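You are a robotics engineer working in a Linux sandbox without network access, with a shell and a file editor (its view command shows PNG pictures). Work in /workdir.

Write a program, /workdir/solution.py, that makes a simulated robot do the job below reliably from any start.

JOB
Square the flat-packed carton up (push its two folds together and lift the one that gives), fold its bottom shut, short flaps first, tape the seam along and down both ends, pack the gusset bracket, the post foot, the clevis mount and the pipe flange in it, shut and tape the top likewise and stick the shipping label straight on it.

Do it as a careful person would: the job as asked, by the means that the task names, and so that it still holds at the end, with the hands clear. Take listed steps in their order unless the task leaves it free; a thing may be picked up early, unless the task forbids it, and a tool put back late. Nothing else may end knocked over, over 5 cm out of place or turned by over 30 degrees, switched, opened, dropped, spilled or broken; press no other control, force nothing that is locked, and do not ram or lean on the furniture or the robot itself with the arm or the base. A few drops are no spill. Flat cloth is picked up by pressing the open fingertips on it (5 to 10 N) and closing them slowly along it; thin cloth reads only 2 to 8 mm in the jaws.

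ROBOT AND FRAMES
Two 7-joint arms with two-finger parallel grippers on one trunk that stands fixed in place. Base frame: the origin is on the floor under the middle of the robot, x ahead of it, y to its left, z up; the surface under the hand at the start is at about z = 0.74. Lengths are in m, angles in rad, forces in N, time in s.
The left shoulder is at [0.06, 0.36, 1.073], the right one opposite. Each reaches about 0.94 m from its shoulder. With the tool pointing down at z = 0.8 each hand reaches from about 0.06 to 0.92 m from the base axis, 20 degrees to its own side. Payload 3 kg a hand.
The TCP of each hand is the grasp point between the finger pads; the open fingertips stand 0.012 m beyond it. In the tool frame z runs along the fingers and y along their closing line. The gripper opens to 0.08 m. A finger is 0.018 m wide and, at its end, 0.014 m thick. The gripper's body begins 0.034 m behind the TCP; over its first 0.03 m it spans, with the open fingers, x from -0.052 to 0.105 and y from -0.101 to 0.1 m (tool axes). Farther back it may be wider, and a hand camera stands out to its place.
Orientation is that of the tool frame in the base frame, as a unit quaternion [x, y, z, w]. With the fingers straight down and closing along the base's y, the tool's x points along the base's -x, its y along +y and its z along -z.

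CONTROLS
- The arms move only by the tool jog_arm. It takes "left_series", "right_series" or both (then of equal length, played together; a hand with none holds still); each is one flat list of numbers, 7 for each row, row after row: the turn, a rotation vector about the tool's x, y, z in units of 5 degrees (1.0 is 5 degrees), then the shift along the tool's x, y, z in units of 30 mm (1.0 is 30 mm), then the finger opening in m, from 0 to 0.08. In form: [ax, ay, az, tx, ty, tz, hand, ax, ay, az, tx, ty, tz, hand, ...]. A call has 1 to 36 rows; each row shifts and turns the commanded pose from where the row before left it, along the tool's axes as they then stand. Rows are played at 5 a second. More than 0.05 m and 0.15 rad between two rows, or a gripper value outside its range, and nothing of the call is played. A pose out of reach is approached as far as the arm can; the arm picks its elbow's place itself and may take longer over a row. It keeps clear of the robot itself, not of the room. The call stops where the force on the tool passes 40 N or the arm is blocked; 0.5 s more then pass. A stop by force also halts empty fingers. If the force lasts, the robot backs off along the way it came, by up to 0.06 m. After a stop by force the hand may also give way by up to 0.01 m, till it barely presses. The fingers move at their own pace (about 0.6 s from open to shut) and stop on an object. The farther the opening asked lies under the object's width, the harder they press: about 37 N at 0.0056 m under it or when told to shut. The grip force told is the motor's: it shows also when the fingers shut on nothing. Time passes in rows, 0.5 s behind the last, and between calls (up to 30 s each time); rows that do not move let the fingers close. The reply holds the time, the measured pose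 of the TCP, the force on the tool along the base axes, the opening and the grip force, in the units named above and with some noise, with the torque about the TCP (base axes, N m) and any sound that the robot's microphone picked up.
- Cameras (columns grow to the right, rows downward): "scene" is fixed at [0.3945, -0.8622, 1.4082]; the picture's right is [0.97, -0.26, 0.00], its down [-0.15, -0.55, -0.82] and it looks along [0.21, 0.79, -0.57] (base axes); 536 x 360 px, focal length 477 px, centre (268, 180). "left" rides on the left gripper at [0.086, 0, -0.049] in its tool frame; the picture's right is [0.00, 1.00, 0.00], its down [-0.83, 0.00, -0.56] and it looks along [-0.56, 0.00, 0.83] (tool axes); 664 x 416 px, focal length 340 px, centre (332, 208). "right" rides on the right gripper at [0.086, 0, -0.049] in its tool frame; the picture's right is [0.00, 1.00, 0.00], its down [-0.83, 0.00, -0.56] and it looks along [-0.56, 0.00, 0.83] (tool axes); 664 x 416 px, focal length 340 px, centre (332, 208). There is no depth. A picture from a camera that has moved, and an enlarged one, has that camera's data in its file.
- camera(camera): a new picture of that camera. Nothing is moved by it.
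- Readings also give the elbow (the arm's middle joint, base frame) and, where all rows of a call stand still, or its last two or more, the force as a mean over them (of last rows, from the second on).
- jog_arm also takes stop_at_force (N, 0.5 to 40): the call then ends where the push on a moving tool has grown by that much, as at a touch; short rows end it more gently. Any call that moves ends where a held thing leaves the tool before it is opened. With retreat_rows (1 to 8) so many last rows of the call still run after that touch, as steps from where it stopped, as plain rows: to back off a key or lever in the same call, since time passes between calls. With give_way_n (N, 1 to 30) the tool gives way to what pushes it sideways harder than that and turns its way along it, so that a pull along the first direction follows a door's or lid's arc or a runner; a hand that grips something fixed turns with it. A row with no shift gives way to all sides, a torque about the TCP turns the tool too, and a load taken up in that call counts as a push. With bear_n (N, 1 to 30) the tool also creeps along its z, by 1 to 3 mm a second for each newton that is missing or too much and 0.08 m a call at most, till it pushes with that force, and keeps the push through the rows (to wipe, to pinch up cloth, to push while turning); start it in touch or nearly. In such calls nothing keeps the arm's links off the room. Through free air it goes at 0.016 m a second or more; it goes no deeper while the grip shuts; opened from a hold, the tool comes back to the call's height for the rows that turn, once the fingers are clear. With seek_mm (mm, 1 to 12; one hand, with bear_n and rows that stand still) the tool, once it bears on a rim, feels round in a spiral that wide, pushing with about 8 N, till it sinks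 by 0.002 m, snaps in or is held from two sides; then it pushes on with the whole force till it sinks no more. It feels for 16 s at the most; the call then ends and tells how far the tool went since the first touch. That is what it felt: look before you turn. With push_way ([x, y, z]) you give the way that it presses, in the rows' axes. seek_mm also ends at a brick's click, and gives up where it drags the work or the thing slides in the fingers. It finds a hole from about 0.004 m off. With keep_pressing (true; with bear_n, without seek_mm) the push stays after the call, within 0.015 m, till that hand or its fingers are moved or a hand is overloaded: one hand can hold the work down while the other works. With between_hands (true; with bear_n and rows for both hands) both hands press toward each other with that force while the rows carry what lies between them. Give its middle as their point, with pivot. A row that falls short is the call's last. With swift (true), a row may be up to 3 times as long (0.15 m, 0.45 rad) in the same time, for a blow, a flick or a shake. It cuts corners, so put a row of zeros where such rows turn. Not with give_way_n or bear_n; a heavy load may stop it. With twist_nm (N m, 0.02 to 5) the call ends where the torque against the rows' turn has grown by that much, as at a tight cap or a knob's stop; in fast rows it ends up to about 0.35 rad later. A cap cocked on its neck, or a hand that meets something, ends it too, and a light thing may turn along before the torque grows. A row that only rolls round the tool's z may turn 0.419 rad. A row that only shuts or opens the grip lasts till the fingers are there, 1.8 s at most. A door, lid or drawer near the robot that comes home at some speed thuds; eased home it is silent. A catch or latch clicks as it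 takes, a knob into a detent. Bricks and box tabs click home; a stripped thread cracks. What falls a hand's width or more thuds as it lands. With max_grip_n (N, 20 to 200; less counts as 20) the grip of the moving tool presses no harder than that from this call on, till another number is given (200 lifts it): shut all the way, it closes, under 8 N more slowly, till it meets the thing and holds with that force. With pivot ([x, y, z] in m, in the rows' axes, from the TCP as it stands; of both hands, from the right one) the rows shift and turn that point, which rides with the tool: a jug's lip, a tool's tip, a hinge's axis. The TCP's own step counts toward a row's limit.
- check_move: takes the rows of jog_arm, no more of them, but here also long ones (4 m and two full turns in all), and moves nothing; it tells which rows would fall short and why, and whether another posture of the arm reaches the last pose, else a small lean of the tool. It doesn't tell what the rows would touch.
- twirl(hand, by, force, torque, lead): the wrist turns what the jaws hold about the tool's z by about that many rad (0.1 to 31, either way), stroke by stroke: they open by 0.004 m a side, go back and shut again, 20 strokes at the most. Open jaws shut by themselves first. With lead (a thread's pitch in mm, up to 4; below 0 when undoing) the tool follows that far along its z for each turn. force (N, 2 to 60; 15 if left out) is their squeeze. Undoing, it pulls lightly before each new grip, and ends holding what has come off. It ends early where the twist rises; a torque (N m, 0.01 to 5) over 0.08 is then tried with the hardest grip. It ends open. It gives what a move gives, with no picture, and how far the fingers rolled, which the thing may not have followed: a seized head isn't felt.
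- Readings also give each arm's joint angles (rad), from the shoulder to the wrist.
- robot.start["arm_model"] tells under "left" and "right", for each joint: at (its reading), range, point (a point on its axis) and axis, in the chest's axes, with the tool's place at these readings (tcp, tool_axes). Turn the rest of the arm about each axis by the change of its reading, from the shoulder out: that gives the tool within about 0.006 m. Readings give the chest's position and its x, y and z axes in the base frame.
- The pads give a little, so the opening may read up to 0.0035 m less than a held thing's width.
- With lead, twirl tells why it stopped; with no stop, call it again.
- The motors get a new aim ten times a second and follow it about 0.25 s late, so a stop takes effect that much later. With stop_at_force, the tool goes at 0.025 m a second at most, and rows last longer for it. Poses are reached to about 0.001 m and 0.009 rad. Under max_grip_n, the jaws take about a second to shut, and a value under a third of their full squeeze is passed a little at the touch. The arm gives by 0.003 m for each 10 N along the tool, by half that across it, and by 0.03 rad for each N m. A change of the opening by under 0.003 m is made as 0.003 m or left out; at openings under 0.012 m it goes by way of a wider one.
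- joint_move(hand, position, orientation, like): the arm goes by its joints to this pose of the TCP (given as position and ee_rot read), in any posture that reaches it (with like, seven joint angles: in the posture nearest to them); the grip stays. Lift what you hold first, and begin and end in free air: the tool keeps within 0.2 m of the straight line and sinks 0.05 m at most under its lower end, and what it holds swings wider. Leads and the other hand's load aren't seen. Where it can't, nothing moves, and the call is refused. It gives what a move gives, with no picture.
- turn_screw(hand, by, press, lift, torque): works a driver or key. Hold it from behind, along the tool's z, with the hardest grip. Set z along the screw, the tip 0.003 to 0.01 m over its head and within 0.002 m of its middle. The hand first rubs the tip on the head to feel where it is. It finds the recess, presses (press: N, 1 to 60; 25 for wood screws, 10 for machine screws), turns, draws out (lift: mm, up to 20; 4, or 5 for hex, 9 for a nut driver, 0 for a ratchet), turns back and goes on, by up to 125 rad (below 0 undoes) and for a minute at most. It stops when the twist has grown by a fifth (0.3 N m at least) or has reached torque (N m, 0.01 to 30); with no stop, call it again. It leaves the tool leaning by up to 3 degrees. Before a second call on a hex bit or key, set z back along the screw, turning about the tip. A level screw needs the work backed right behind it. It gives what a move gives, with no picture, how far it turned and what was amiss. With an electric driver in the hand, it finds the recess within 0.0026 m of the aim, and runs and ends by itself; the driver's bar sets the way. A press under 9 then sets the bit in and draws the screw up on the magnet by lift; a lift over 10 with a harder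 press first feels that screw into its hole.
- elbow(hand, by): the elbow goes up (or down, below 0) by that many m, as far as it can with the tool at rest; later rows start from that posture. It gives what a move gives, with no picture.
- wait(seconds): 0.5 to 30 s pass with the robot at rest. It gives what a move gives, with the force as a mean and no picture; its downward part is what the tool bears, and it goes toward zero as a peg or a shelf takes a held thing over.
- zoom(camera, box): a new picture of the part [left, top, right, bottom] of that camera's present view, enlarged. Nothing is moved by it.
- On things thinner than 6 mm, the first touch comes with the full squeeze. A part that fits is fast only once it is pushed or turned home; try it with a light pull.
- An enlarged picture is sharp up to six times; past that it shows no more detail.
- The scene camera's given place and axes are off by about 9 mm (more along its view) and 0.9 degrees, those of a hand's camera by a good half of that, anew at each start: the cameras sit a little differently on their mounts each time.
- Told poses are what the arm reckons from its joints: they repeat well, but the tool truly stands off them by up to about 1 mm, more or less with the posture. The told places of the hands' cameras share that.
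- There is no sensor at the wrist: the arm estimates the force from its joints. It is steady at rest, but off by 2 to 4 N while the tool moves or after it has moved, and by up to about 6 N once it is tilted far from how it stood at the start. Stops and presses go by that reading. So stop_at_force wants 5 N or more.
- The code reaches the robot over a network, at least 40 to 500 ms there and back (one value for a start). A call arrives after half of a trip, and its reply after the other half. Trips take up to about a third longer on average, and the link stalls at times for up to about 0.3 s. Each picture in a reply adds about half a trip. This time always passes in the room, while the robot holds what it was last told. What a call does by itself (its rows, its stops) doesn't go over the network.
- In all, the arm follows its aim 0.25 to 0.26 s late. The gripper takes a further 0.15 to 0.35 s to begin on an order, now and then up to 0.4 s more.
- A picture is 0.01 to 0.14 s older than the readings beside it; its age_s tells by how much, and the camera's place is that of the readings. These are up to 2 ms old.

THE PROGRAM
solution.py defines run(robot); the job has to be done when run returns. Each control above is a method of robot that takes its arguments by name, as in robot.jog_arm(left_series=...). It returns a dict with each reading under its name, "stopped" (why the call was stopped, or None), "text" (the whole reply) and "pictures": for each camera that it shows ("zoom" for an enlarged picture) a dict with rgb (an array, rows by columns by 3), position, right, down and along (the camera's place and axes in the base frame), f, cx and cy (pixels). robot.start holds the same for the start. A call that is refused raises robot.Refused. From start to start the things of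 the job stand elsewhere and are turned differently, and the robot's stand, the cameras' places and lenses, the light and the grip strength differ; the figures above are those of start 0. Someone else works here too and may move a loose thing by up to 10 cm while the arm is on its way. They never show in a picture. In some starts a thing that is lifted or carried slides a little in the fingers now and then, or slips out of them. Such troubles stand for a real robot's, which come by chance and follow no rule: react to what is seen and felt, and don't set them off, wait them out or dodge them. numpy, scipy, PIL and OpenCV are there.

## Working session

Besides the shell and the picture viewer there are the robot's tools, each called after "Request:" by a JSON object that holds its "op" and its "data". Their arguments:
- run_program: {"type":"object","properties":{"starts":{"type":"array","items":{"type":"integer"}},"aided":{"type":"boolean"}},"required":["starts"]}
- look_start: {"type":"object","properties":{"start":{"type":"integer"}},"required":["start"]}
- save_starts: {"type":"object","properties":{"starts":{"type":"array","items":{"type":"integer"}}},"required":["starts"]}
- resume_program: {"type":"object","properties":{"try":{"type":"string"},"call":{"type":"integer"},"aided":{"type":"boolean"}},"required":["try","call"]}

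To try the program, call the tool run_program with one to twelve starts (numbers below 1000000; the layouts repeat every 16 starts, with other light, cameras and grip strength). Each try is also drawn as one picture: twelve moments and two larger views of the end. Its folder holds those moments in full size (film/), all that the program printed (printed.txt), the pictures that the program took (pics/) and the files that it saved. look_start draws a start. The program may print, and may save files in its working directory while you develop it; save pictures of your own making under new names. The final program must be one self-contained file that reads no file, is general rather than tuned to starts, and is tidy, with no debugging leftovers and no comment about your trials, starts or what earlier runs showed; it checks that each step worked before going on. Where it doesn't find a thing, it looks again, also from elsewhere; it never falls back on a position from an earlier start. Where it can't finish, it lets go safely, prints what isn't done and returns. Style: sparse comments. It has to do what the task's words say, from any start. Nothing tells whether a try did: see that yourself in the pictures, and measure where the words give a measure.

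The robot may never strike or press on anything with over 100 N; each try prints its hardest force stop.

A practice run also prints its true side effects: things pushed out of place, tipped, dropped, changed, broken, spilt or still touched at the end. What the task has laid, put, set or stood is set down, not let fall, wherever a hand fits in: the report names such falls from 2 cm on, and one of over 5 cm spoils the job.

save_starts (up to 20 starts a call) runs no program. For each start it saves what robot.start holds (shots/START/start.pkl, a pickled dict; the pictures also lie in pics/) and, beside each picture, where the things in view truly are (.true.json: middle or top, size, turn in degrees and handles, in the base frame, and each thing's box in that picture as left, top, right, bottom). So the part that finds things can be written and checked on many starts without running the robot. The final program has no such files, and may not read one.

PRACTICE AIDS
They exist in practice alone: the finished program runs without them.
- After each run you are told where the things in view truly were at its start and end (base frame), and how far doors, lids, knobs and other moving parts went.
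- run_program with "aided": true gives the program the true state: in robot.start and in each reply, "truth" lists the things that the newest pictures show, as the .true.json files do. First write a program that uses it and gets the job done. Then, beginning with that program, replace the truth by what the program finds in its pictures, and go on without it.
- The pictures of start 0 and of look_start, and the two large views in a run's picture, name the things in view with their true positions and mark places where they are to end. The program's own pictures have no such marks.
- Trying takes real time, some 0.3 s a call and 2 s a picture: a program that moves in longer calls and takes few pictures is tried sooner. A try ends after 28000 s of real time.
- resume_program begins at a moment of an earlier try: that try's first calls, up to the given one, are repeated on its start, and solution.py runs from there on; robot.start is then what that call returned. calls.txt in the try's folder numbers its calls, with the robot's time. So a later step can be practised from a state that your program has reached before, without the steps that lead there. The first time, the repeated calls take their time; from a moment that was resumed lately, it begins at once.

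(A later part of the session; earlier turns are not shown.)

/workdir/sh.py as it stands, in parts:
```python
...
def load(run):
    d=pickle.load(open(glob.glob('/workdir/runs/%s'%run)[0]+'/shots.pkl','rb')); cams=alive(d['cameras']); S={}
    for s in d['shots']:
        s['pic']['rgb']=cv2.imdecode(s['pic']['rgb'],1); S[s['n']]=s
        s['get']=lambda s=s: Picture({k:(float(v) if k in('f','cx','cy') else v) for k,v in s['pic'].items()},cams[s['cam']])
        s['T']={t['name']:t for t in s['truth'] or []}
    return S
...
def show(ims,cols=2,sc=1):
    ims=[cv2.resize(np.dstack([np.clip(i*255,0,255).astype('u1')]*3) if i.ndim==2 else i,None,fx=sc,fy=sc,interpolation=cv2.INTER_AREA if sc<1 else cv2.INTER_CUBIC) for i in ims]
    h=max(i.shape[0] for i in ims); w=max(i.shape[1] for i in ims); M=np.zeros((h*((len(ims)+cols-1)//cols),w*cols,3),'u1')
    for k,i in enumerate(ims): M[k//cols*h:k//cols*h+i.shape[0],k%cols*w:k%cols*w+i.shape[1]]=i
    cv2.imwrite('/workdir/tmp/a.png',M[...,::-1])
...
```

```bash
cd /workdir; cat dev.py build.py sh.py ed.py lg.sh; cat tmp/t.py; cat mock.py
```

```text
# ================= development harness (not part of the final program)
import pickle,zlib,base64,traceback,time as _time
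np.set_printoptions(suppress=True,linewidth=200)
class Proxy:
    def __init__(s,r): s.r=r; s.start=r.start; s.Refused=r.Refused; s.n=0; s.t=r.start['time']; s.truth={}; s.f=open('log.txt','w'); s.states={}; s.shots=[]; s.pic=0
    def log(s,*a): print('%d t%.0f'%(s.n,s.t),*a,file=s.f,flush=True)
    def __getattr__(s,k):
        def call(**kw):
            s.n+=1; r=getattr(s.r,k)(**kw); s.t=r.get('time',s.t)
            if r.get('truth') and k in('camera','zoom'):
                for t in r['truth']: s.truth[t['name'].replace('flat-packed carton','C').strip()]=dict(t,n=s.n)
            if k in('camera','zoom'):
                p=r['pictures'][kw['camera'] if k=='camera' else 'zoom']; f=sys._getframe(); w=[]
                while f: w+=[f.f_code.co_name] if f.f_code.co_name in vars(Job) else []; f=f.f_back
                s.shots.append(dict(n=s.n,cam=kw['camera'],where=w,pic={a:(np.array(v) if a!='rgb' else cv2.imencode('.png',v)[1]) for a,v in p.items()},truth=r.get('truth'),aim=dict(s.job.hands.aim),box=s.job.box and (s.job.box.turns,*s.job.box.values())))
            for l in r['text'].split('\n'):
                if not l.startswith(('left_','right_','time','chest')) and 'joints allow' not in l and not('as much as was asked' in l and sys._getframe(3).f_code.co_name in('set_down','stand_up','put_gun_back')) and 'stops so far' not in l and k not in('camera','zoom') and l.strip(): s.log('  >',re.sub(r'the force on the tool |; the commanded pose.*|\(the readings.*?\)|, approached as far as the arm can| by as much as was asked|\(1 is at the shoulder\)','',l)[:150])
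            if k=='jog_arm':
                F=[np.linalg.norm(r[h+'_force']) for h in HANDS]; f=sys._getframe()
                while f.f_back and f.f_code.co_name not in vars(Job): f=f.f_back
                for h in HANDS:
                    q=vec(*r[h+'_joint angles'])
                    if h+'_series' in kw and abs(q[:,None]-s.job.hands.arms[h].limits).min()<.06: s.log('  Q',f.f_code.co_name,h,q.round(2))
                if f.f_code.co_name=='run_tape' and 'right_series' in kw and TAPE_LOG:
                    g=sys._getframe()
                    while g.f_back is not f: g=g.f_back
                    b=s.job.box; M=rot(Z,b.yaw).T; p=vec(*r['right_position'])+Rotation.from_quat(r['right_ee_rot']).as_matrix()@f.f_locals['nose']
                    if g.f_code.co_name!='roll' or TAPE_LOG>1: s.log('  T',g.f_code.co_name,(M@(p-b.at(0,0))*1000).round().astype(int),'shift',(M@f.f_locals['shift']*1000).round().astype(int),'F',(M@r['right_force']).round().astype(int),(M@r['left_force']).round().astype(int))
                if max(F)>FORCE_LOG: s.log('  F',f.f_code.co_name,f.f_lineno,*[np.round(r[h+'_force']).astype(int) for h in HANDS])
            return r
        return call
import sys
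FORCE_LOG=17; TAPE_LOG=1
def carton_truth(t):
    if 'C' not in t: return ''
    s='C%s y%.0f t%s '%(np.round(t['C']['centre'],3),t['C']['yaw'],t['C']['tilt'])
    for n in sorted(t):
        if 'now' in t[n] and t[n]['n']>=t['C']['n']-3 and abs(t[n]['now'])>1.5: s+=''.join(w[0] if w!='bottom' else 'B' for w in n.split()[1:3])+':%.0f '%t[n]['now']
    return s
def rel(P,h,name):
    t=P.truth.get(name); p,R=P.job.hands.pose(h)
    return t and ((R.T@(vec(*t['centre'])-p)*1000).round(),t['yaw'],t.get('tilt'),P.n-t['n'])
def watch(name):
    f=getattr(Job,name)
    def g(job,*a,**k):
        P=job.hands.robot
        if not name.startswith(('look','follow')):
            P.log(name,*[x if not isinstance(x,tuple) else np.round(x,3) for x in a if isinstance(x,(str,int,tuple)) and name!='put_gun_back'][:2]); h=job.hands; r=h.robot; h.robot=None; reply=h.reply; h.reply={k:v for k,v in reply.items() if k not in('pictures','arm_model','truth')}
            P.states[P.n]=name,zlib.compress(pickle.dumps(plain(job))); h.robot=r; h.reply=reply
        try: return f(job,*a,**k)
        except Trouble as t: P.log('!!',name,t); raise
        finally:
            if name in('look_at_box','follow_box') and job.box: P.log(name,job.box.turns,job.box.values()[:2].round(4),job.box.values()[2:].round().astype(int),LAST,'|',carton_truth(P.truth))
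            if name=='look_at_lying': P.log(name,job.lying.round(3),LAST,'|',carton_truth(P.truth))
            if name in('survey','look_for_parts'): P.log(name,job.edge,{n[:4]:(p[:2].round(3).tolist(),n in P.truth and ((p[:2]-P.truth[n]['centre'][:2])*1000).round().tolist()) for n,p in job.parts.items()})
            if name=='take_part': P.log(' took',a[0],'opening',job.hands.opening('left'),LAST,rel(P,'left',a[0]))
    g.__name__=name; setattr(Job,name,g)
def plain(o):
    if type(o).__name__ in('Job','Hands','Arm','Camera','Box'): return ('OBJ',type(o).__name__,plain(vars(o)))
    return {k:plain(v) for k,v in o.items()} if isinstance(o,dict) else o
def alive(o):
    if isinstance(o,tuple) and len(o)==3 and isinstance(o[0],str) and o[0]=='OBJ':
        x=object.__new__(globals()[o[1]]); x.__dict__=alive(o[2]); return x
    return {k:alive(v) for k,v in o.items()} if isinstance(o,dict) else o
LAST=[0]; _fit=fit
def fit(*a,**k):
    r=_fit(*a,**k); LAST[0]=round(float(r[1]),2); return r
for _n in 'survey look_for_parts look_at_box look_at_lying follow_box take_part park slide_flat unfold stand_up shear spread fold_short_flaps shut_and_tape take_gun run_tape put_gun_back quarter_turn pack_part take_label lay_label'.split()+WATCH:
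    if hasattr(Job,_n): watch(_n)
def run(robot):
    P=Proxy(robot)
    if RESUME:
        n,blob=min(RESUME,key=lambda r:abs(r[0]-robot.start['time']))[1:]; job=alive(pickle.loads(zlib.decompress(base64.b64decode(blob)))); job.hands.robot=P; P.n=n
    else: job=Job(P)
    P.job=job
    try:
        try: main(job,P); P.log('DONE')
        except (Trouble,robot.Refused) as t: print('Stopped',t); P.log('STOPPED',t)
        job.hands.withdraw()
    except Exception: print(traceback.format_exc()[-700:]); P.log(traceback.format_exc()[-900:])
    finally: pickle.dump(P.states,open('states.pkl','wb')); pickle.dump(dict(shots=P.shots,cameras=plain(job.hands.cameras)),open('shots.pkl','wb'))
#!/usr/bin/env python3
"""build.py final | build.py [-r try:call,...] [-w names] ['code using job,P']"""
import sys,glob,pickle,base64,re
src=''.join(open(f).read() for f in sorted(glob.glob('/workdir/src/*.py'))); a=sys.argv[1:]
if a!=['final']:
    R=[]; W=[]
    while a and a[0] in('-r','-w'):
        if a[0]=='-w': W=a[1].split(',')
        else:
            for x in a[1].split(','):
                t,n=x.split(':'); d=glob.glob('/workdir/runs/%s*'%t)[0]; name,b=pickle.load(open(d+'/states.pkl','rb'))[int(n)]
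                tm=float(re.search(r'^%s t(\d+) '%n,open(d+'/log.txt').read(),re.M)[1]); R.append((tm,int(n),base64.b64encode(b).decode())); print(d,name,tm)
        a=a[2:]
    code=a[0] if a else 'for name,step in job.steps(): step()'
    src+='\nRESUME=%r\nWATCH=%r\n'%(R,W)+open('/workdir/dev.py').read()+'def main(job,P):\n'+''.join('    '+l+'\n' for l in code.split('\n'))
compile(src,'solution.py','exec'); open('/workdir/solution.py','w').write(src); print(len(src))
"""load shots of a dev run"""
import sys,glob,pickle,os
sys.path.insert(0,'/workdir')
for f in sorted(glob.glob('/workdir/src/*.py')): exec(open(f).read())
np.set_printoptions(suppress=True,linewidth=200)
def alive(o):
    if isinstance(o,tuple) and len(o)==3 and isinstance(o[0],str) and o[0]=='OBJ':
        x=object.__new__(globals()[o[1]]); x.__dict__=alive(o[2]); return x
    return {k:alive(v) for k,v in o.items()} if isinstance(o,dict) else o
def load(run):
    d=pickle.load(open(glob.glob('/workdir/runs/%s'%run)[0]+'/shots.pkl','rb')); cams=alive(d['cameras']); S={}
    for s in d['shots']:
        s['pic']['rgb']=cv2.imdecode(s['pic']['rgb'],1); S[s['n']]=s
        s['get']=lambda s=s: Picture({k:(float(v) if k in('f','cx','cy') else v) for k,v in s['pic'].items()},cams[s['cam']])
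        s['T']={t['name']:t for t in s['truth'] or []}
    return S
def state(run,n):
    import zlib
    return alive(pickle.loads(zlib.decompress(pickle.load(open(glob.glob('/workdir/runs/%s'%run)[0]+'/states.pkl','rb'))[n][1])))
def draw(p,solids,col=(255,0,255),im=None):
    im=p.rgb.copy() if im is None else im; a,b,s,n=outline(p,solids,3); V=np.vstack(solids)
    for u,v in p.project(V[a]+(V[b]-V[a])*s): cv2.circle(im,(int(round(u)),int(round(v))),0,col,-1)
    return im
def show(ims,cols=2,sc=1):
    ims=[cv2.resize(np.dstack([np.clip(i*255,0,255).astype('u1')]*3) if i.ndim==2 else i,None,fx=sc,fy=sc,interpolation=cv2.INTER_AREA if sc<1 else cv2.INTER_CUBIC) for i in ims]
    h=max(i.shape[0] for i in ims); w=max(i.shape[1] for i in ims); M=np.zeros((h*((len(ims)+cols-1)//cols),w*cols,3),'u1')
    for k,i in enumerate(ims): M[k//cols*h:k//cols*h+i.shape[0],k%cols*w:k%cols*w+i.shape[1]]=i
    cv2.imwrite('/workdir/tmp/a.png',M[...,::-1])
def true_box(s,turns):
    T=s['T']; C='flat-packed carton'
    if C not in T or C+' back wall' not in T: return None
    c=np.mean([T[C]['centre'],T[C+' back wall']['centre']],0); d=np.subtract(T[C+' back wall']['centre'],T[C]['centre'])
    return c,d
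"""ed(file, old, new, ...) : checked replacements in src"""
import glob
def ed(f,*pairs):
    f=glob.glob('/workdir/src/%s*'%f)[0] if f.isdigit() else '/workdir/'+f; s=open(f).read()
    for a,b in zip(pairs[::2],pairs[1::2]):
        if s.count(a)!=1: print('!! count',s.count(a),a[:70]); continue
        s=s.replace(a,b)
    open(f,'w').write(s)
def sub(f,start,end,new):
    f=glob.glob('/workdir/src/%s*'%f)[0]; s=open(f).read(); a=s.index(start); b=s.index(end,a+1) if end else len(s); open(f,'w').write(s[:a]+new+s[b:])
#!/bin/bash
# lg.sh run [regex] : troubles and ends of a batch
for d in /workdir/runs/$1*; do echo "== ${d##*/}"; grep -E "${2:-leant|!!|STOPPED|DONE|Error|limit|reach|blocked|thud|  Q |  F |left the|slid }" $d/log.txt | cut -c1-${W:-170} | head -${N:-14}; grep -vE "^Stopped" $d/printed.txt | cut -c1-120 | head -5; done
exec(open('/workdir/sh.py').read())
def handle_droop(picture):
    rows = np.arange(150, 330, 6)
    patches = cv2.connectedComponents((picture.scarlet() > .4).astype('u1'))[1]
    handle = patches[rows] == np.bincount(patches[rows][:, 270:400].ravel(), minlength=2)[1:].argmax() + 1
    widths = handle.shape[1] - handle.argmax(axis=1) - handle[:, ::-1].argmax(axis=1)
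    slope, offset = np.polyfit(rows, widths, 1)
    ray = picture.camera and CAMERA_AXES @ Rotation.from_rotvec(picture.camera.mount[3:]).apply((0, (-offset / slope - picture.centre[1]) / picture.focal, 1))
    return np.degrees(np.arctan2(ray[2], -ray[0])), np.std(widths-slope*rows-offset)
for r in ('10','9','8','14','0','5','2','12'):
    B=load('053_start'+r); o=[]
    for n,s in B.items():
        if s['where'][0]=='shut_and_tape' and s['cam']=='right':
            t=s['T'].get('red tape gun'); p,R,_=s['aim']['right']
            if t: d=R.T@(vec(*t['centre'])-p); o.append('%.1f/%.1f(%.1f)'%(np.degrees(np.arctan2(d[2],-d[0])),*handle_droop(s['get']())))
    print(r,*o)
"""offline reach/clearance check: mock.py [layouts]"""
import sys,glob,pickle,os
os.environ['OMP_NUM_THREADS']='1'
sys.path.insert(0,'/workdir'); from sv import survey
for f in sorted(glob.glob('/workdir/src/*.py')): exec(open(f).read().replace('if give > .0035','give=.006; shift[:]=0\n                if give > .0035').replace('if 4 < load < 15','if 1'))
cv2.setNumThreads(1); np.set_printoptions(suppress=True,linewidth=200)
FOOT=[.82,.86,1.01,.92,.88,.83,.97,.99,.97,.84,.89,.82,.82,.80,.77,.82]
START=pickle.load(open('/workdir/shots/0/start.pkl','rb'))
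def scene(i):
    f='/workdir/tmp/scene%d.pkl'%i
    if not os.path.exists(f):
        S,t=survey(i); cams={'l':Camera(),'r':Camera()}; P={k:Picture(v,cams[k[-1]]) for k,v in S.items() if k[-1]!='s'}
        A=[P[k] for k in P if k[:-2] in('over','c0','c1')]; c=find_flat_carton([P['over:l'],P['over:r']],0)
        c,q=fit(lying_carton,c,[.02,.02,5],A,Picture.card,(14,10,6,4,3,3),list(cams.values())); L=[P[k] for k in ('over:l','side:l') if k in P]
        pickle.dump(dict(lying=c,edge=find_edge(A),crates=find_crates(A+L)&(MAP[...,0]>find_edge(A)),gun=find_gun([P['over:r'],P['c0:r']]),label=find_label(L),parts={n:vec(*t[n]['centre'][:2],t[n]['yaw']*(PARTS[n].period>0)) for n in PARTS}),open(f,'wb'))
    return pickle.load(open(f,'rb'))
def segs(arm,q):
    x,R,P,A=arm.forward(q); fl=x-R[:,2]*.103
    return dict(upper=(P[1],P[3],.075),fore=(P[3],P[5],.075),wr=(P[5],P[6],.06),l7=(P[6],fl,.055),hand=(x-R[:,2]*.07-R[:,1]*.07,x-R[:,2]*.07+R[:,1]*.07,.032),cam=(x-R[:,2]*.06,x-R[:,2]*.06+R[:,0]*.09,.02))
TT=np.linspace(0,1,12)[:,None]
class Fake:
    Refused=ValueError
    def __init__(s,i):
        s.start=START; s.i=i; s.q={h:vec(*START[h+'_joint angles']) for h in HANDS}; s.g=dict(left=.08,right=.08); s.log={}; s.t=0; s.sw=dict(left=0,right=25); s.gun=None
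    def bind(s,job): s.job=job; s.cmd={h:job.hands.pose(h) for h in HANDS}
    def note(s,what,v,lim):
        f=sys._getframe()
        while f and not (f.f_code.co_name in vars(Job) and f.f_code.co_name not in('attempt','seek','handle')): f=f.f_back
        j=s.job; k=(f.f_code.co_name if f else 'end')+('%d'%j.box.turns if j.box else ''),what
        if v<lim: s.log[k]=min(v,s.log.get(k,(9,))[0]),f.f_lineno if f and v<s.log.get(k,(9,))[0] else s.log.get(k,(0,0))[1]
    def check(s,hs):
        j=s.job; S={h:segs(j.hands.arms[h],s.q[h]) for h in HANDS}; pts={h:{k:(a+(b-a)*TT,r) for k,(a,b,r) in S[h].items()} for h in HANDS}
        s.note('arms',min(np.linalg.norm(a[:,None]-b[None],axis=2).min()-r-u for k,(a,r) in pts['left'].items() for m,(b,u) in pts['right'].items() if not(k in('hand','cam') and m in('hand','cam'))),.04)
        s.note('hands',min(np.linalg.norm(a[:,None]-b[None],axis=2).min()-r-u for k,(a,r) in pts['left'].items() for m,(b,u) in pts['right'].items() if k in('hand','cam') and m in('hand','cam')),.005)
        for h in hs:
            p,R=s.cmd[h]; arm=j.hands.arms[h]; P=hand_points(s.g[h])@R.T+p
            P=np.vstack([P,(block((-.033,.033),(-.1,0,.1),[-.1])@R.T+p),(block([.105],(-.022,.022),[-.08])@R.T+p)]+[a+d*r for k,(a,r) in pts[h].items() if k in('fore','wr','l7') for d in(-Z,X,unit(X-Z))])
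            if h=='right' and s.gun is not None: P=np.vstack([P,s.gun@R.T+p])
            for name,H in s.H.items():
                if name=='gun' and s.near_gun and h=='right': continue
                d=P[:,2]-H[cell(P)]; d=d[H[cell(P)]>TABLE+.005]
                if len(d): s.note(h[0]+'-'+name,d.min(),.004)
            m=(abs(P[:,1]+.25)<.25)&(P[:,2]<1.02)
            if m.any(): s.note(h[0]+'-poster',((FOOT[s.i]+(P[m,2]-.74)*.75-P[m,0])*.8).min(),.015)
            s.note(h[0]+'-j%d'%(abs(s.q[h][:,None]-arm.limits).min(1).argmin()+1),abs(s.q[h][:,None]-arm.limits).min()/10,.008); s.note(h[0]+'-straight',(s.q[h][3]-.35)/10,.02)
            if h=='left': s.note('elbow',.42-S[h]['upper'][1][1],0)
    def reply(s):
        r=dict(stopped=None,text='')
        for h in HANDS: r.update({h+'_position':s.cmd[h][0],h+'_ee_rot':Rotation.from_matrix(s.cmd[h][1]).as_quat(),h+'_force':[0,0,0],h+'_opening':s.g[h]})
        return r
    def solve(s,h):
        arm=s.job.hands.arms[h]; q=s.q[h]; s.q[h],e=arm.approach(*s.cmd[h],q,s.sw[h])
        if e>.001:
            for sw in (s.sw[h],s.sw[h]+25):
                if e>.001: s.q[h],e=min((s.q[h],e),arm.posture(*s.cmd[h],sw),key=lambda r:r[1])
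        s.note(h[0]+'-miss',-e,-.001)
    def jog_arm(s,**k):
        rows={h:np.reshape(k[h+'_series'],(-1,7)) for h in HANDS if h+'_series' in k}; n=len(next(iter(rows.values()))); s.t+=n*.2+.8
        for i in range(n):
            for h,r in rows.items():
                r=r[i]; assert np.linalg.norm(r[3:6])*.03<.05 and np.linalg.norm(r[:3])*5<8.59 and 0<=r[6]<=.08,r
                p,R=s.cmd[h]; s.cmd[h]=p+R@r[3:6]*.03,R@Rotation.from_rotvec(np.radians(r[:3]*5)).as_matrix(); s.g[h]=r[6]; s.solve(h)
            if i%2==0 or i==n-1: s.check(rows)
        return s.reply()
    def joint_move(s,hand,position,orientation,like):
        s.cmd[hand]=vec(*position),Rotation.from_quat(orientation).as_matrix(); s.q[hand]=vec(*like); s.sw[hand]=30 if sys._getframe(2).f_code.co_name=='take_label' else s.job.hands.arms[hand].swing; s.solve(hand); s.check([hand]); s.t+=4; return s.reply()
Hands.force=lambda *a:vec(0,0,0)
Hands.holds=lambda *a:True; Hands.picture=lambda *a:None
def refit(solids,place,*a): return place,1.
class Mock(Job):
    def maps(s,without=None):
        none=s.crates&False; s.hands.robot.H=dict(crate=relief(s.crates,[]),feeder=relief(none,placed(FEEDER,*s.label)),gun=relief(none,placed(GUN,*s.gun)),parts=relief(none,[x for n,p in s.parts.items() if n!=without for x in placed(PARTS[n].solids,*p)]))
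    def survey(s):
        s.__dict__.update(scene(s.hands.robot.i)); s.maps(); s.hands.robot.near_gun=False; s.hands.withdraw(); s.plan_places(); s.moved=[]
    def seek(s,what,find,views,pictures=()):
        s.hands.withdraw(views[0][0]); s.hands.view(*views[0]); return s.gun if 'gun' in what else s.label
    def handle(s,action,name): s.maps(name); a=s.parts[name].copy(); action(name); s.maps(); s.moved+=[(name[:4],a.round(2),s.parts[name].round(2))] if name in s.parts and apart(a,s.parts[name])>0 else []
    def look_at_lying(s,e): s.side_views(flat_middle(e)); s.lying=e
    def look_at_box(s,*e): s.side_views(at_height(e[0].centre,e[0].middle)); s.box=e[0]; s.hands.safe=1 if s.box.turns==2 else SAFE
    def follow_box(s,*p): pass
    def work_on_box(s,action,expected,fault,times=3): action(); s.look_at_box(*expected())
    def take_gun(s):
        r=s.hands.robot; r.near_gun=True; x=Job.take_gun(s); p,R=r.cmd['right']; r.gun=(np.vstack(placed(GUN,*s.gun))-p)@R; return x
    def put_gun_back(s,*a): Job.put_gun_back(s,*a); s.hands.robot.gun=None; s.hands.robot.near_gun=False
    def attempt(s,action,*a,**k): return action(*a)
def one(i):
    r=Fake(i); j=Mock(r); r.bind(j)
    try:
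        for n,f in j.steps(): f()
    except Trouble as t: r.log[('TROUBLE',str(t))]=0,0
    return '%d t%d work%s moved %s\n   '%(i,r.t,j.work[:2].round(2),' '.join('%s(%.2f %.2f)>(%.2f %.2f)'%(m[0],*m[1][:2],*m[2][:2]) for m in j.moved))+', '.join('%s %s %d'%(*k,v[0]*1000) for k,v in r.log.items() if not re.search(SKIP,'%s %s'%k))
SKIP=os.environ.get('SKIP','take_label. l-feeder|fold_long_flaps. arms|lay_label2 arms|straight|-j[0-9]')
if __name__=='__main__':
    from multiprocessing import Pool
    for x in Pool(2).imap(one,[int(a) for a in sys.argv[1:]] or range(16)): print(x,flush=True)
```

```bash
cd /workdir; ls runs | tail -12; ls runs/053_start0 runs/053_start0/film; cat > tmp/t2.py <<'E'
exec(open('/workdir/sh.py').read())
B=load('053_start0')
for n,s in B.items(): print(n,s['cam'],'/'.join(s['where'][:3]),end=' | ')
s=B[max(B)]
print()
for t in s['truth']: print({k:v for k,v in t.items() if k!='box'})
E
python3 tmp/t2.py
```

```text
049_start5
050_start5
051_start2
052_start14
053_start0
053_start10
053_start12
053_start14
053_start2
053_start5
053_start8
053_start9
runs/053_start0:
calls.txt
film
film.png
log.txt
pics
printed.txt
shots.pkl
solution.py
states.pkl

runs/053_start0/film:
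00_0s.png
01_39s.png
02_64s.png
03_102s.png
04_151s.png
05_228s.png
06_287s.png
07_399s.png
08_564s.png
09_736s.png
10_817s.png
11_953s.png
4 left survey | 7 right survey | 10 left survey | 13 left survey | 16 left survey | 19 right survey | 22 right survey | 25 left take_part/park/attempt | 27 left take_part/park/attempt | 39 left take_part/park/attempt | 41 left take_part/park/attempt | 61 right side_view/side_views/look_at_lying | 64 left side_view/side_views/look_at_lying | 65 right side_views/look_at_lying/slide_flat | 78 right side_view/side_views/look_at_lying | 81 left side_view/side_views/look_at_lying | 82 right side_views/look_at_lying/slide_flat | 95 right side_view/side_views/look_at_lying | 98 left side_view/side_views/look_at_lying | 99 right side_views/look_at_lying/slide_flat | 113 right side_view/side_views/look_at_lying | 116 left side_view/side_views/look_at_lying | 117 right side_views/look_at_lying/unfold | 131 right side_view/side_views/look_at_box | 134 left side_view/side_views/look_at_box | 135 right side_views/look_at_box/stand_up | 150 right side_view/side_views/look_at_box | 153 left side_view/side_views/look_at_box | 154 right side_views/look_at_box/attempt | 165 right side_view/side_views/look_at_box | 168 left side_view/side_views/look_at_box | 169 right side_views/look_at_box/attempt | 180 right side_view/side_views/look_at_box | 183 left side_view/side_views/look_at_box | 184 right side_views/look_at_box/attempt | 201 right side_view/shut_and_tape/attempt | 202 left shut_and_tape/attempt/work_on_box | 205 right seek/take_gun/attempt | 209 right take_gun/attempt/shut_and_tape | 213 right shut_and_tape/attempt/work_on_box | 215 right shut_and_tape/attempt/work_on_box | 233 right shut_and_tape/attempt/work_on_box | 244 right side_view/side_views/look_at_box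 | 247 left side_view/side_views/look_at_box | 248 right side_views/look_at_box/attempt | 263 right side_view/side_views/look_at_box | 266 left side_view/side_views/look_at_box | 267 right side_views/look_at_box/attempt | 282 right side_view/side_views/look_at_box | 285 left side_view/side_views/look_at_box | 286 right side_views/look_at_box/attempt | 297 right side_view/side_views/look_at_box | 300 left side_view/side_views/look_at_box | 301 right side_views/look_at_box/attempt | 311 right side_view/side_views/look_at_box | 314 left side_view/side_views/look_at_box | 315 right side_views/look_at_box/attempt | 318 left take_part/pack_part/attempt | 320 left take_part/pack_part/attempt | 323 right pack_part/attempt/handle | 333 left take_part/pack_part/attempt | 335 left take_part/pack_part/attempt | 338 right pack_part/attempt/handle | 348 left take_part/pack_part/attempt | 350 left take_part/pack_part/attempt | 353 right pack_part/attempt/handle | 363 left take_part/pack_part/attempt | 365 left take_part/pack_part/attempt | 368 right pack_part/attempt/handle | 378 right side_view/side_views/look_at_box | 381 left side_view/side_views/look_at_box | 382 right side_views/look_at_box/pack | 392 right side_view/side_views/look_at_box | 395 left side_view/side_views/look_at_box | 396 right side_views/look_at_box/attempt | 412 right side_view/shut_and_tape/attempt | 413 left shut_and_tape/attempt/work_on_box | 416 right seek/take_gun/attempt | 420 right take_gun/attempt/shut_and_tape | 424 right shut_and_tape/attempt/work_on_box | 426 right shut_and_tape/attempt/work_on_box | 444 right shut_and_tape/attempt/work_on_box | 455 right side_view/side_views/look_at_box | 458 left side_view/side_views/look_at_box | 459 right side_views/look_at_box/attempt | 462 left seek/take_label/stick_label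 | 470 left take_label/stick_label | 472 right lay_label/stick_label | 473 left lay_label/stick_label | 476 right lay_label/stick_label | 488 right side_view/side_views/look_at_box | 491 left side_view/side_views/look_at_box | 492 right side_views/look_at_box/stick_label | 
{'name': 'flat-packed carton', 'centre': [0.546, -0.248, 0.792], 'size': [0.21, 0.101, 0.004], 'yaw': 150.0, 'tilt': 90, 'foot_top_z': [0.742, 0.843]}
{'name': 'gusset bracket', 'centre': [0.607, -0.233, 0.766], 'size': [0.06, 0.048, 0.038], 'yaw': -119.0, 'tilt': 0, 'foot_top_z': [0.747, 0.785]}
{'name': 'flat-packed carton inside', 'top': [0.584, -0.182, 0.748], 'size': [0.198, 0.138], 'yaw': 150.0}
{'name': 'post foot', 'centre': [0.56, -0.117, 0.766], 'size': [0.07, 0.05, 0.038], 'yaw': -29.0, 'tilt': 0, 'foot_top_z': [0.747, 0.785]}
{'name': 'clevis mount', 'centre': [0.642, -0.173, 0.766], 'size': [0.064, 0.044, 0.038], 'yaw': 61.0, 'tilt': 0, 'foot_top_z': [0.747, 0.785]}
{'name': 'pipe flange', 'centre': [0.533, -0.169, 0.765], 'size': [0.054, 0.054, 0.036], 'yaw': 101.0, 'tilt': 0, 'foot_top_z': [0.747, 0.783]}
{'name': 'shipping label', 'centre': [0.597, -0.15, 0.845], 'size': [0.076, 0.114, 0.0], 'yaw': -120.0, 'tilt': 0, 'foot_top_z': [0.845, 0.845]}
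{'name': 'flat-packed carton right top flap', 'centre': [0.522, -0.145, 0.839], 'handles': [[0.549, -0.158, 0.839]], 'moves': 'turns', 'axis': [0.46, 0.89, 0.0], 'pivot': [0.488, -0.127, 0.839], 'now': 89.8, 'shut_open': [90.0, 0.0]}
{'name': 'flat-packed carton back top flap', 'centre': [0.597, -0.145, 0.843], 'handles': [[0.582, -0.171, 0.843]], 'moves': 'turns', 'axis': [0.87, -0.5, 0.0], 'pivot': [0.616, -0.112, 0.843], 'now': 90.1, 'shut_open': [90.0, 0.0]}
{'name': 'flat-packed carton right wall', 'centre': [0.488, -0.127, 0.792], 'moves': 'turns', 'axis': [0.0, 0.0, -1.0], 'pivot': [0.455, -0.195, 0.792], 'now': 87.4, 'shut_open': [90.0, 0.0]}
{'name': 'red tape gun', 'centre': [0.618, -0.575, 0.769], 'size': [0.307, 0.125, 0.058], 'yaw': 5.0, 'tilt': 0, 'foot_top_z': [0.74, 0.798], 'handles': [[0.527, -0.6, 0.769]]}
{'name': 'flat-packed carton back wall', 'centre': [0.616, -0.112, 0.792], 'moves': 'turns', 'axis': [0.0, 0.0, -1.0], 'pivot': [0.524, -0.061, 0.792], 'now': 92.6, 'shut_open': [90.0, 0.0]}
{'name': 'flat-packed carton front top flap', 'centre': [0.565, -0.215, 0.843], 'handles': [[0.579, -0.189, 0.843]], 'moves': 'turns', 'axis': [-0.87, 0.5, 0.0], 'pivot': [0.546, -0.248, 0.843], 'now': 90.1, 'shut_open': [90.0, 0.0]}
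{'name': 'flat-packed carton left top flap', 'centre': [0.64, -0.215, 0.839], 'handles': [[0.613, -0.202, 0.839]], 'moves': 'turns', 'axis': [-0.46, -0.89, 0.0], 'pivot': [0.674, -0.233, 0.839], 'now': 89.8, 'shut_open': [90.0, 0.0]}
{'name': 'label feeder', 'centre': [0.727, 0.063, 0.777], 'size': [0.12, 0.118, 0.075], 'yaw': -92.0, 'tilt': 0, 'foot_top_z': [0.74, 0.815]}
{'name': 'flat-packed carton right bottom flap', 'centre': [0.522, -0.145, 0.745], 'handles': [[0.538, -0.18, 0.745]], 'moves': 'turns', 'axis': [-0.46, -0.89, 0.0], 'pivot': [0.488, -0.127, 0.746], 'now': 89.7, 'shut_open': [90.0, 0.0]}
```

View /workdir/runs/053_start0/film.png

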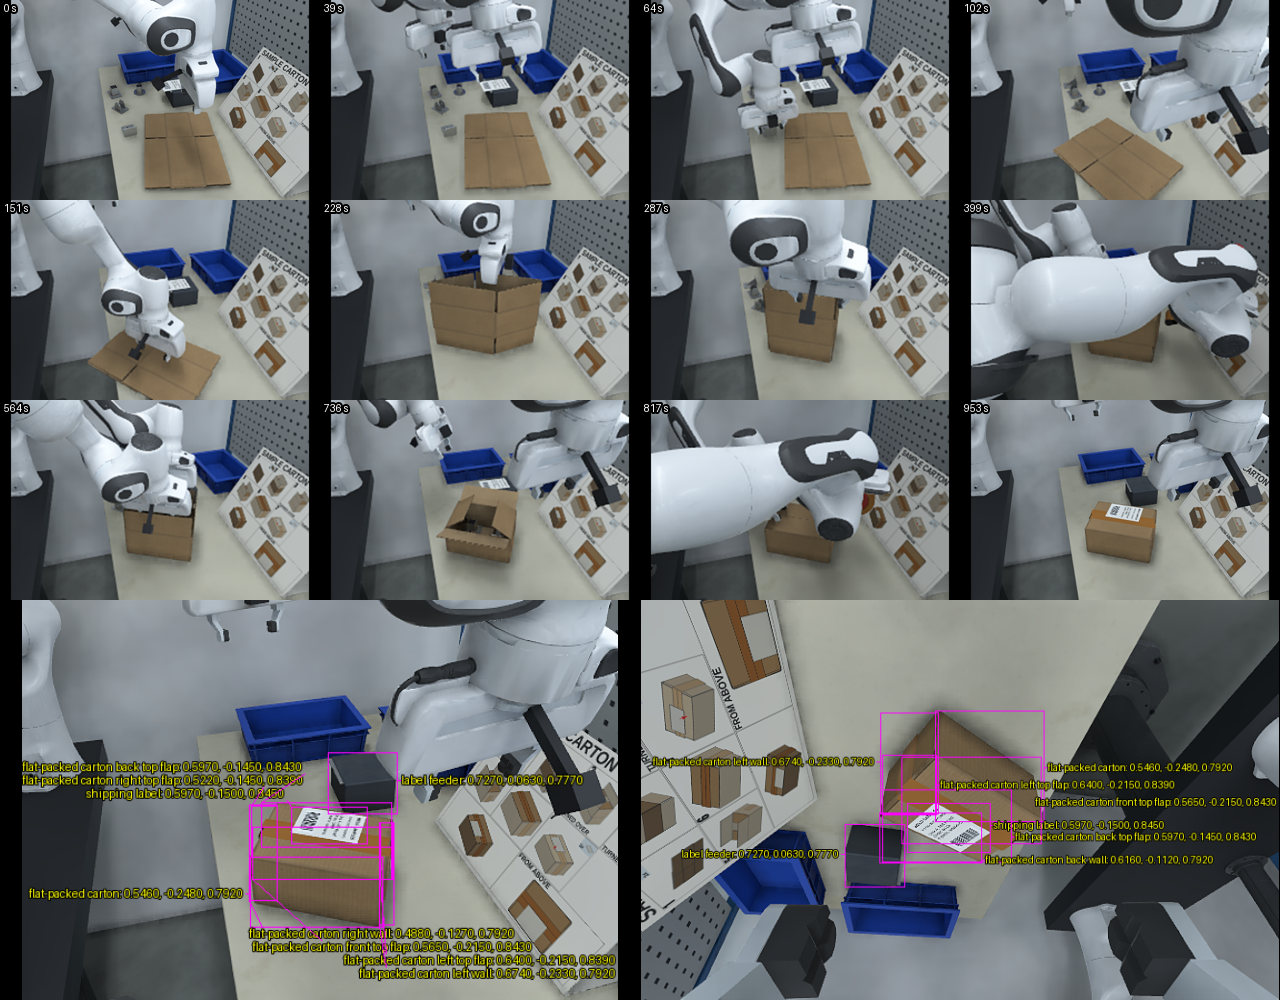

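```bash
cd /workdir; cat > tmp/t2.py <<'E'
exec(open('/workdir/sh.py').read())
B=load('053_start0')
show([B[n]['pic']['rgb'] for n in (247,248,266,267,458,459)],2,1)
E
python3 tmp/t2.py
```

```text
(no output)
```

View /workdir/tmp/a.png

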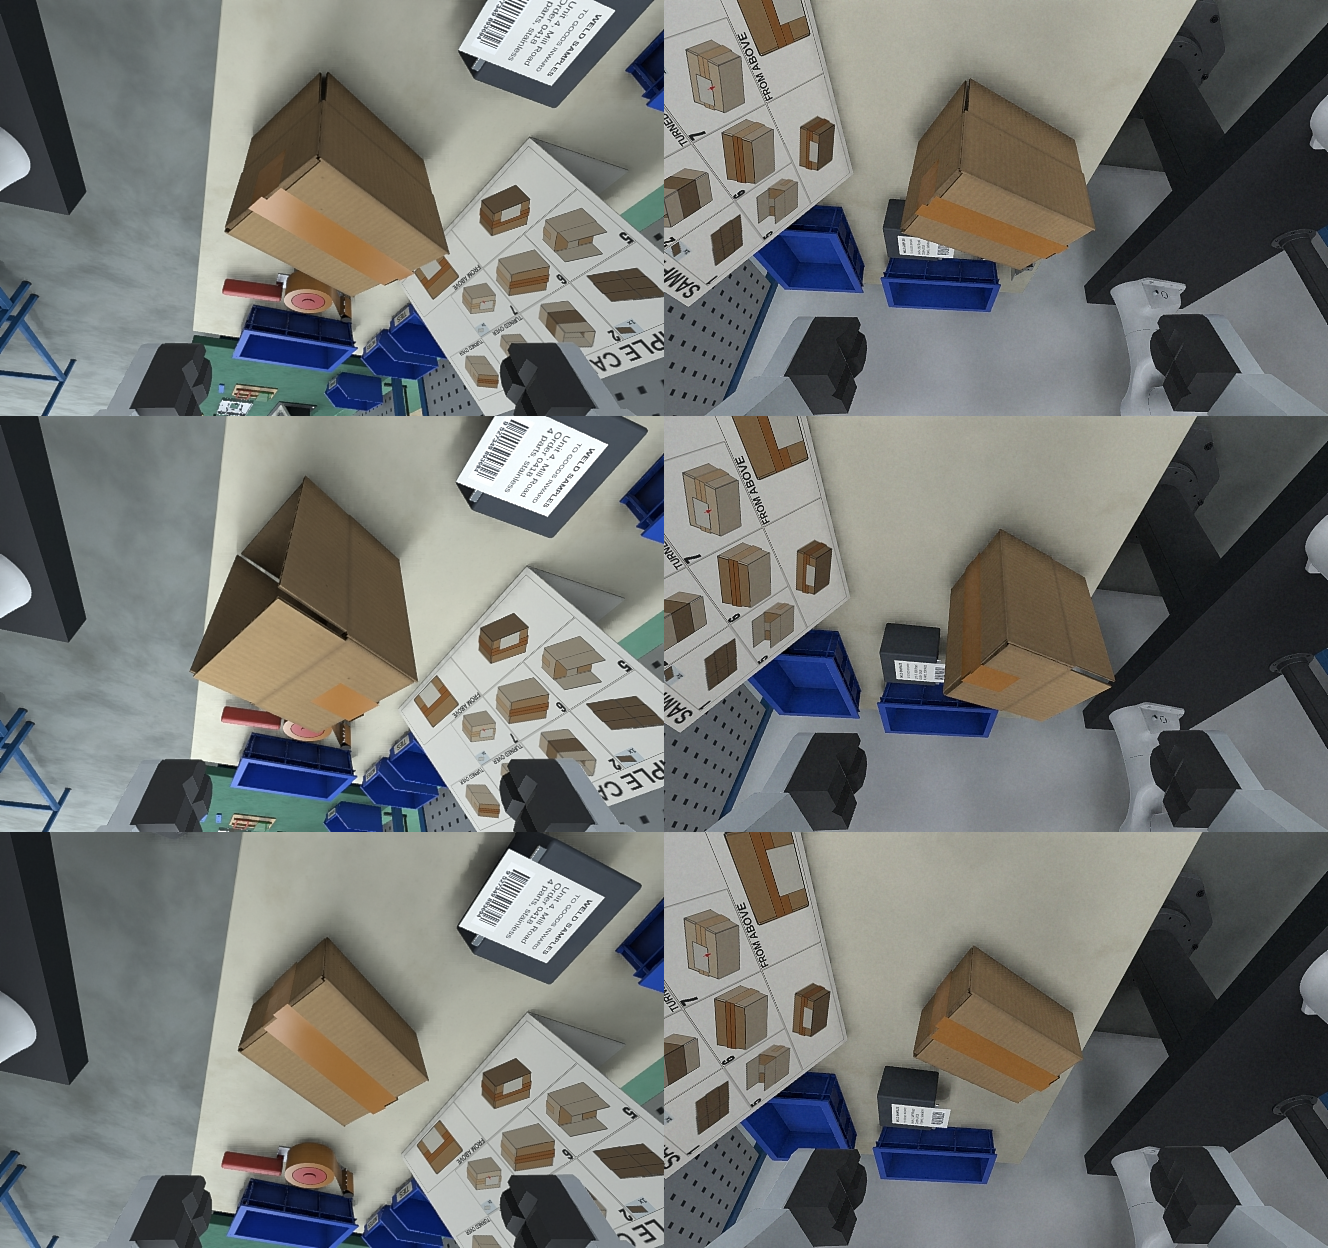

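```bash
cd /workdir; ls *.png tmp/*.png | head -40; cat > tmp/t2.py <<'E'
exec(open('/workdir/sh.py').read())
B=load('053_start0')
a=B[492]['pic']['rgb'][:300,:330]; b=B[491]['pic']['rgb'][100:400,150:480];c=B[492]['pic']['rgb'][60:360,180:510]
show([a,b,c,B[491]['pic']['rgb'][116:416,334:664]],2,2)
E
python3 tmp/t2.py
```

```text
tmp/a.png
tmp/b.png
tmp/c.png
tmp/p.png
tmp/scene0.png
tmp/scene1.pngls: cannot access '*.png': No such file or directory
```

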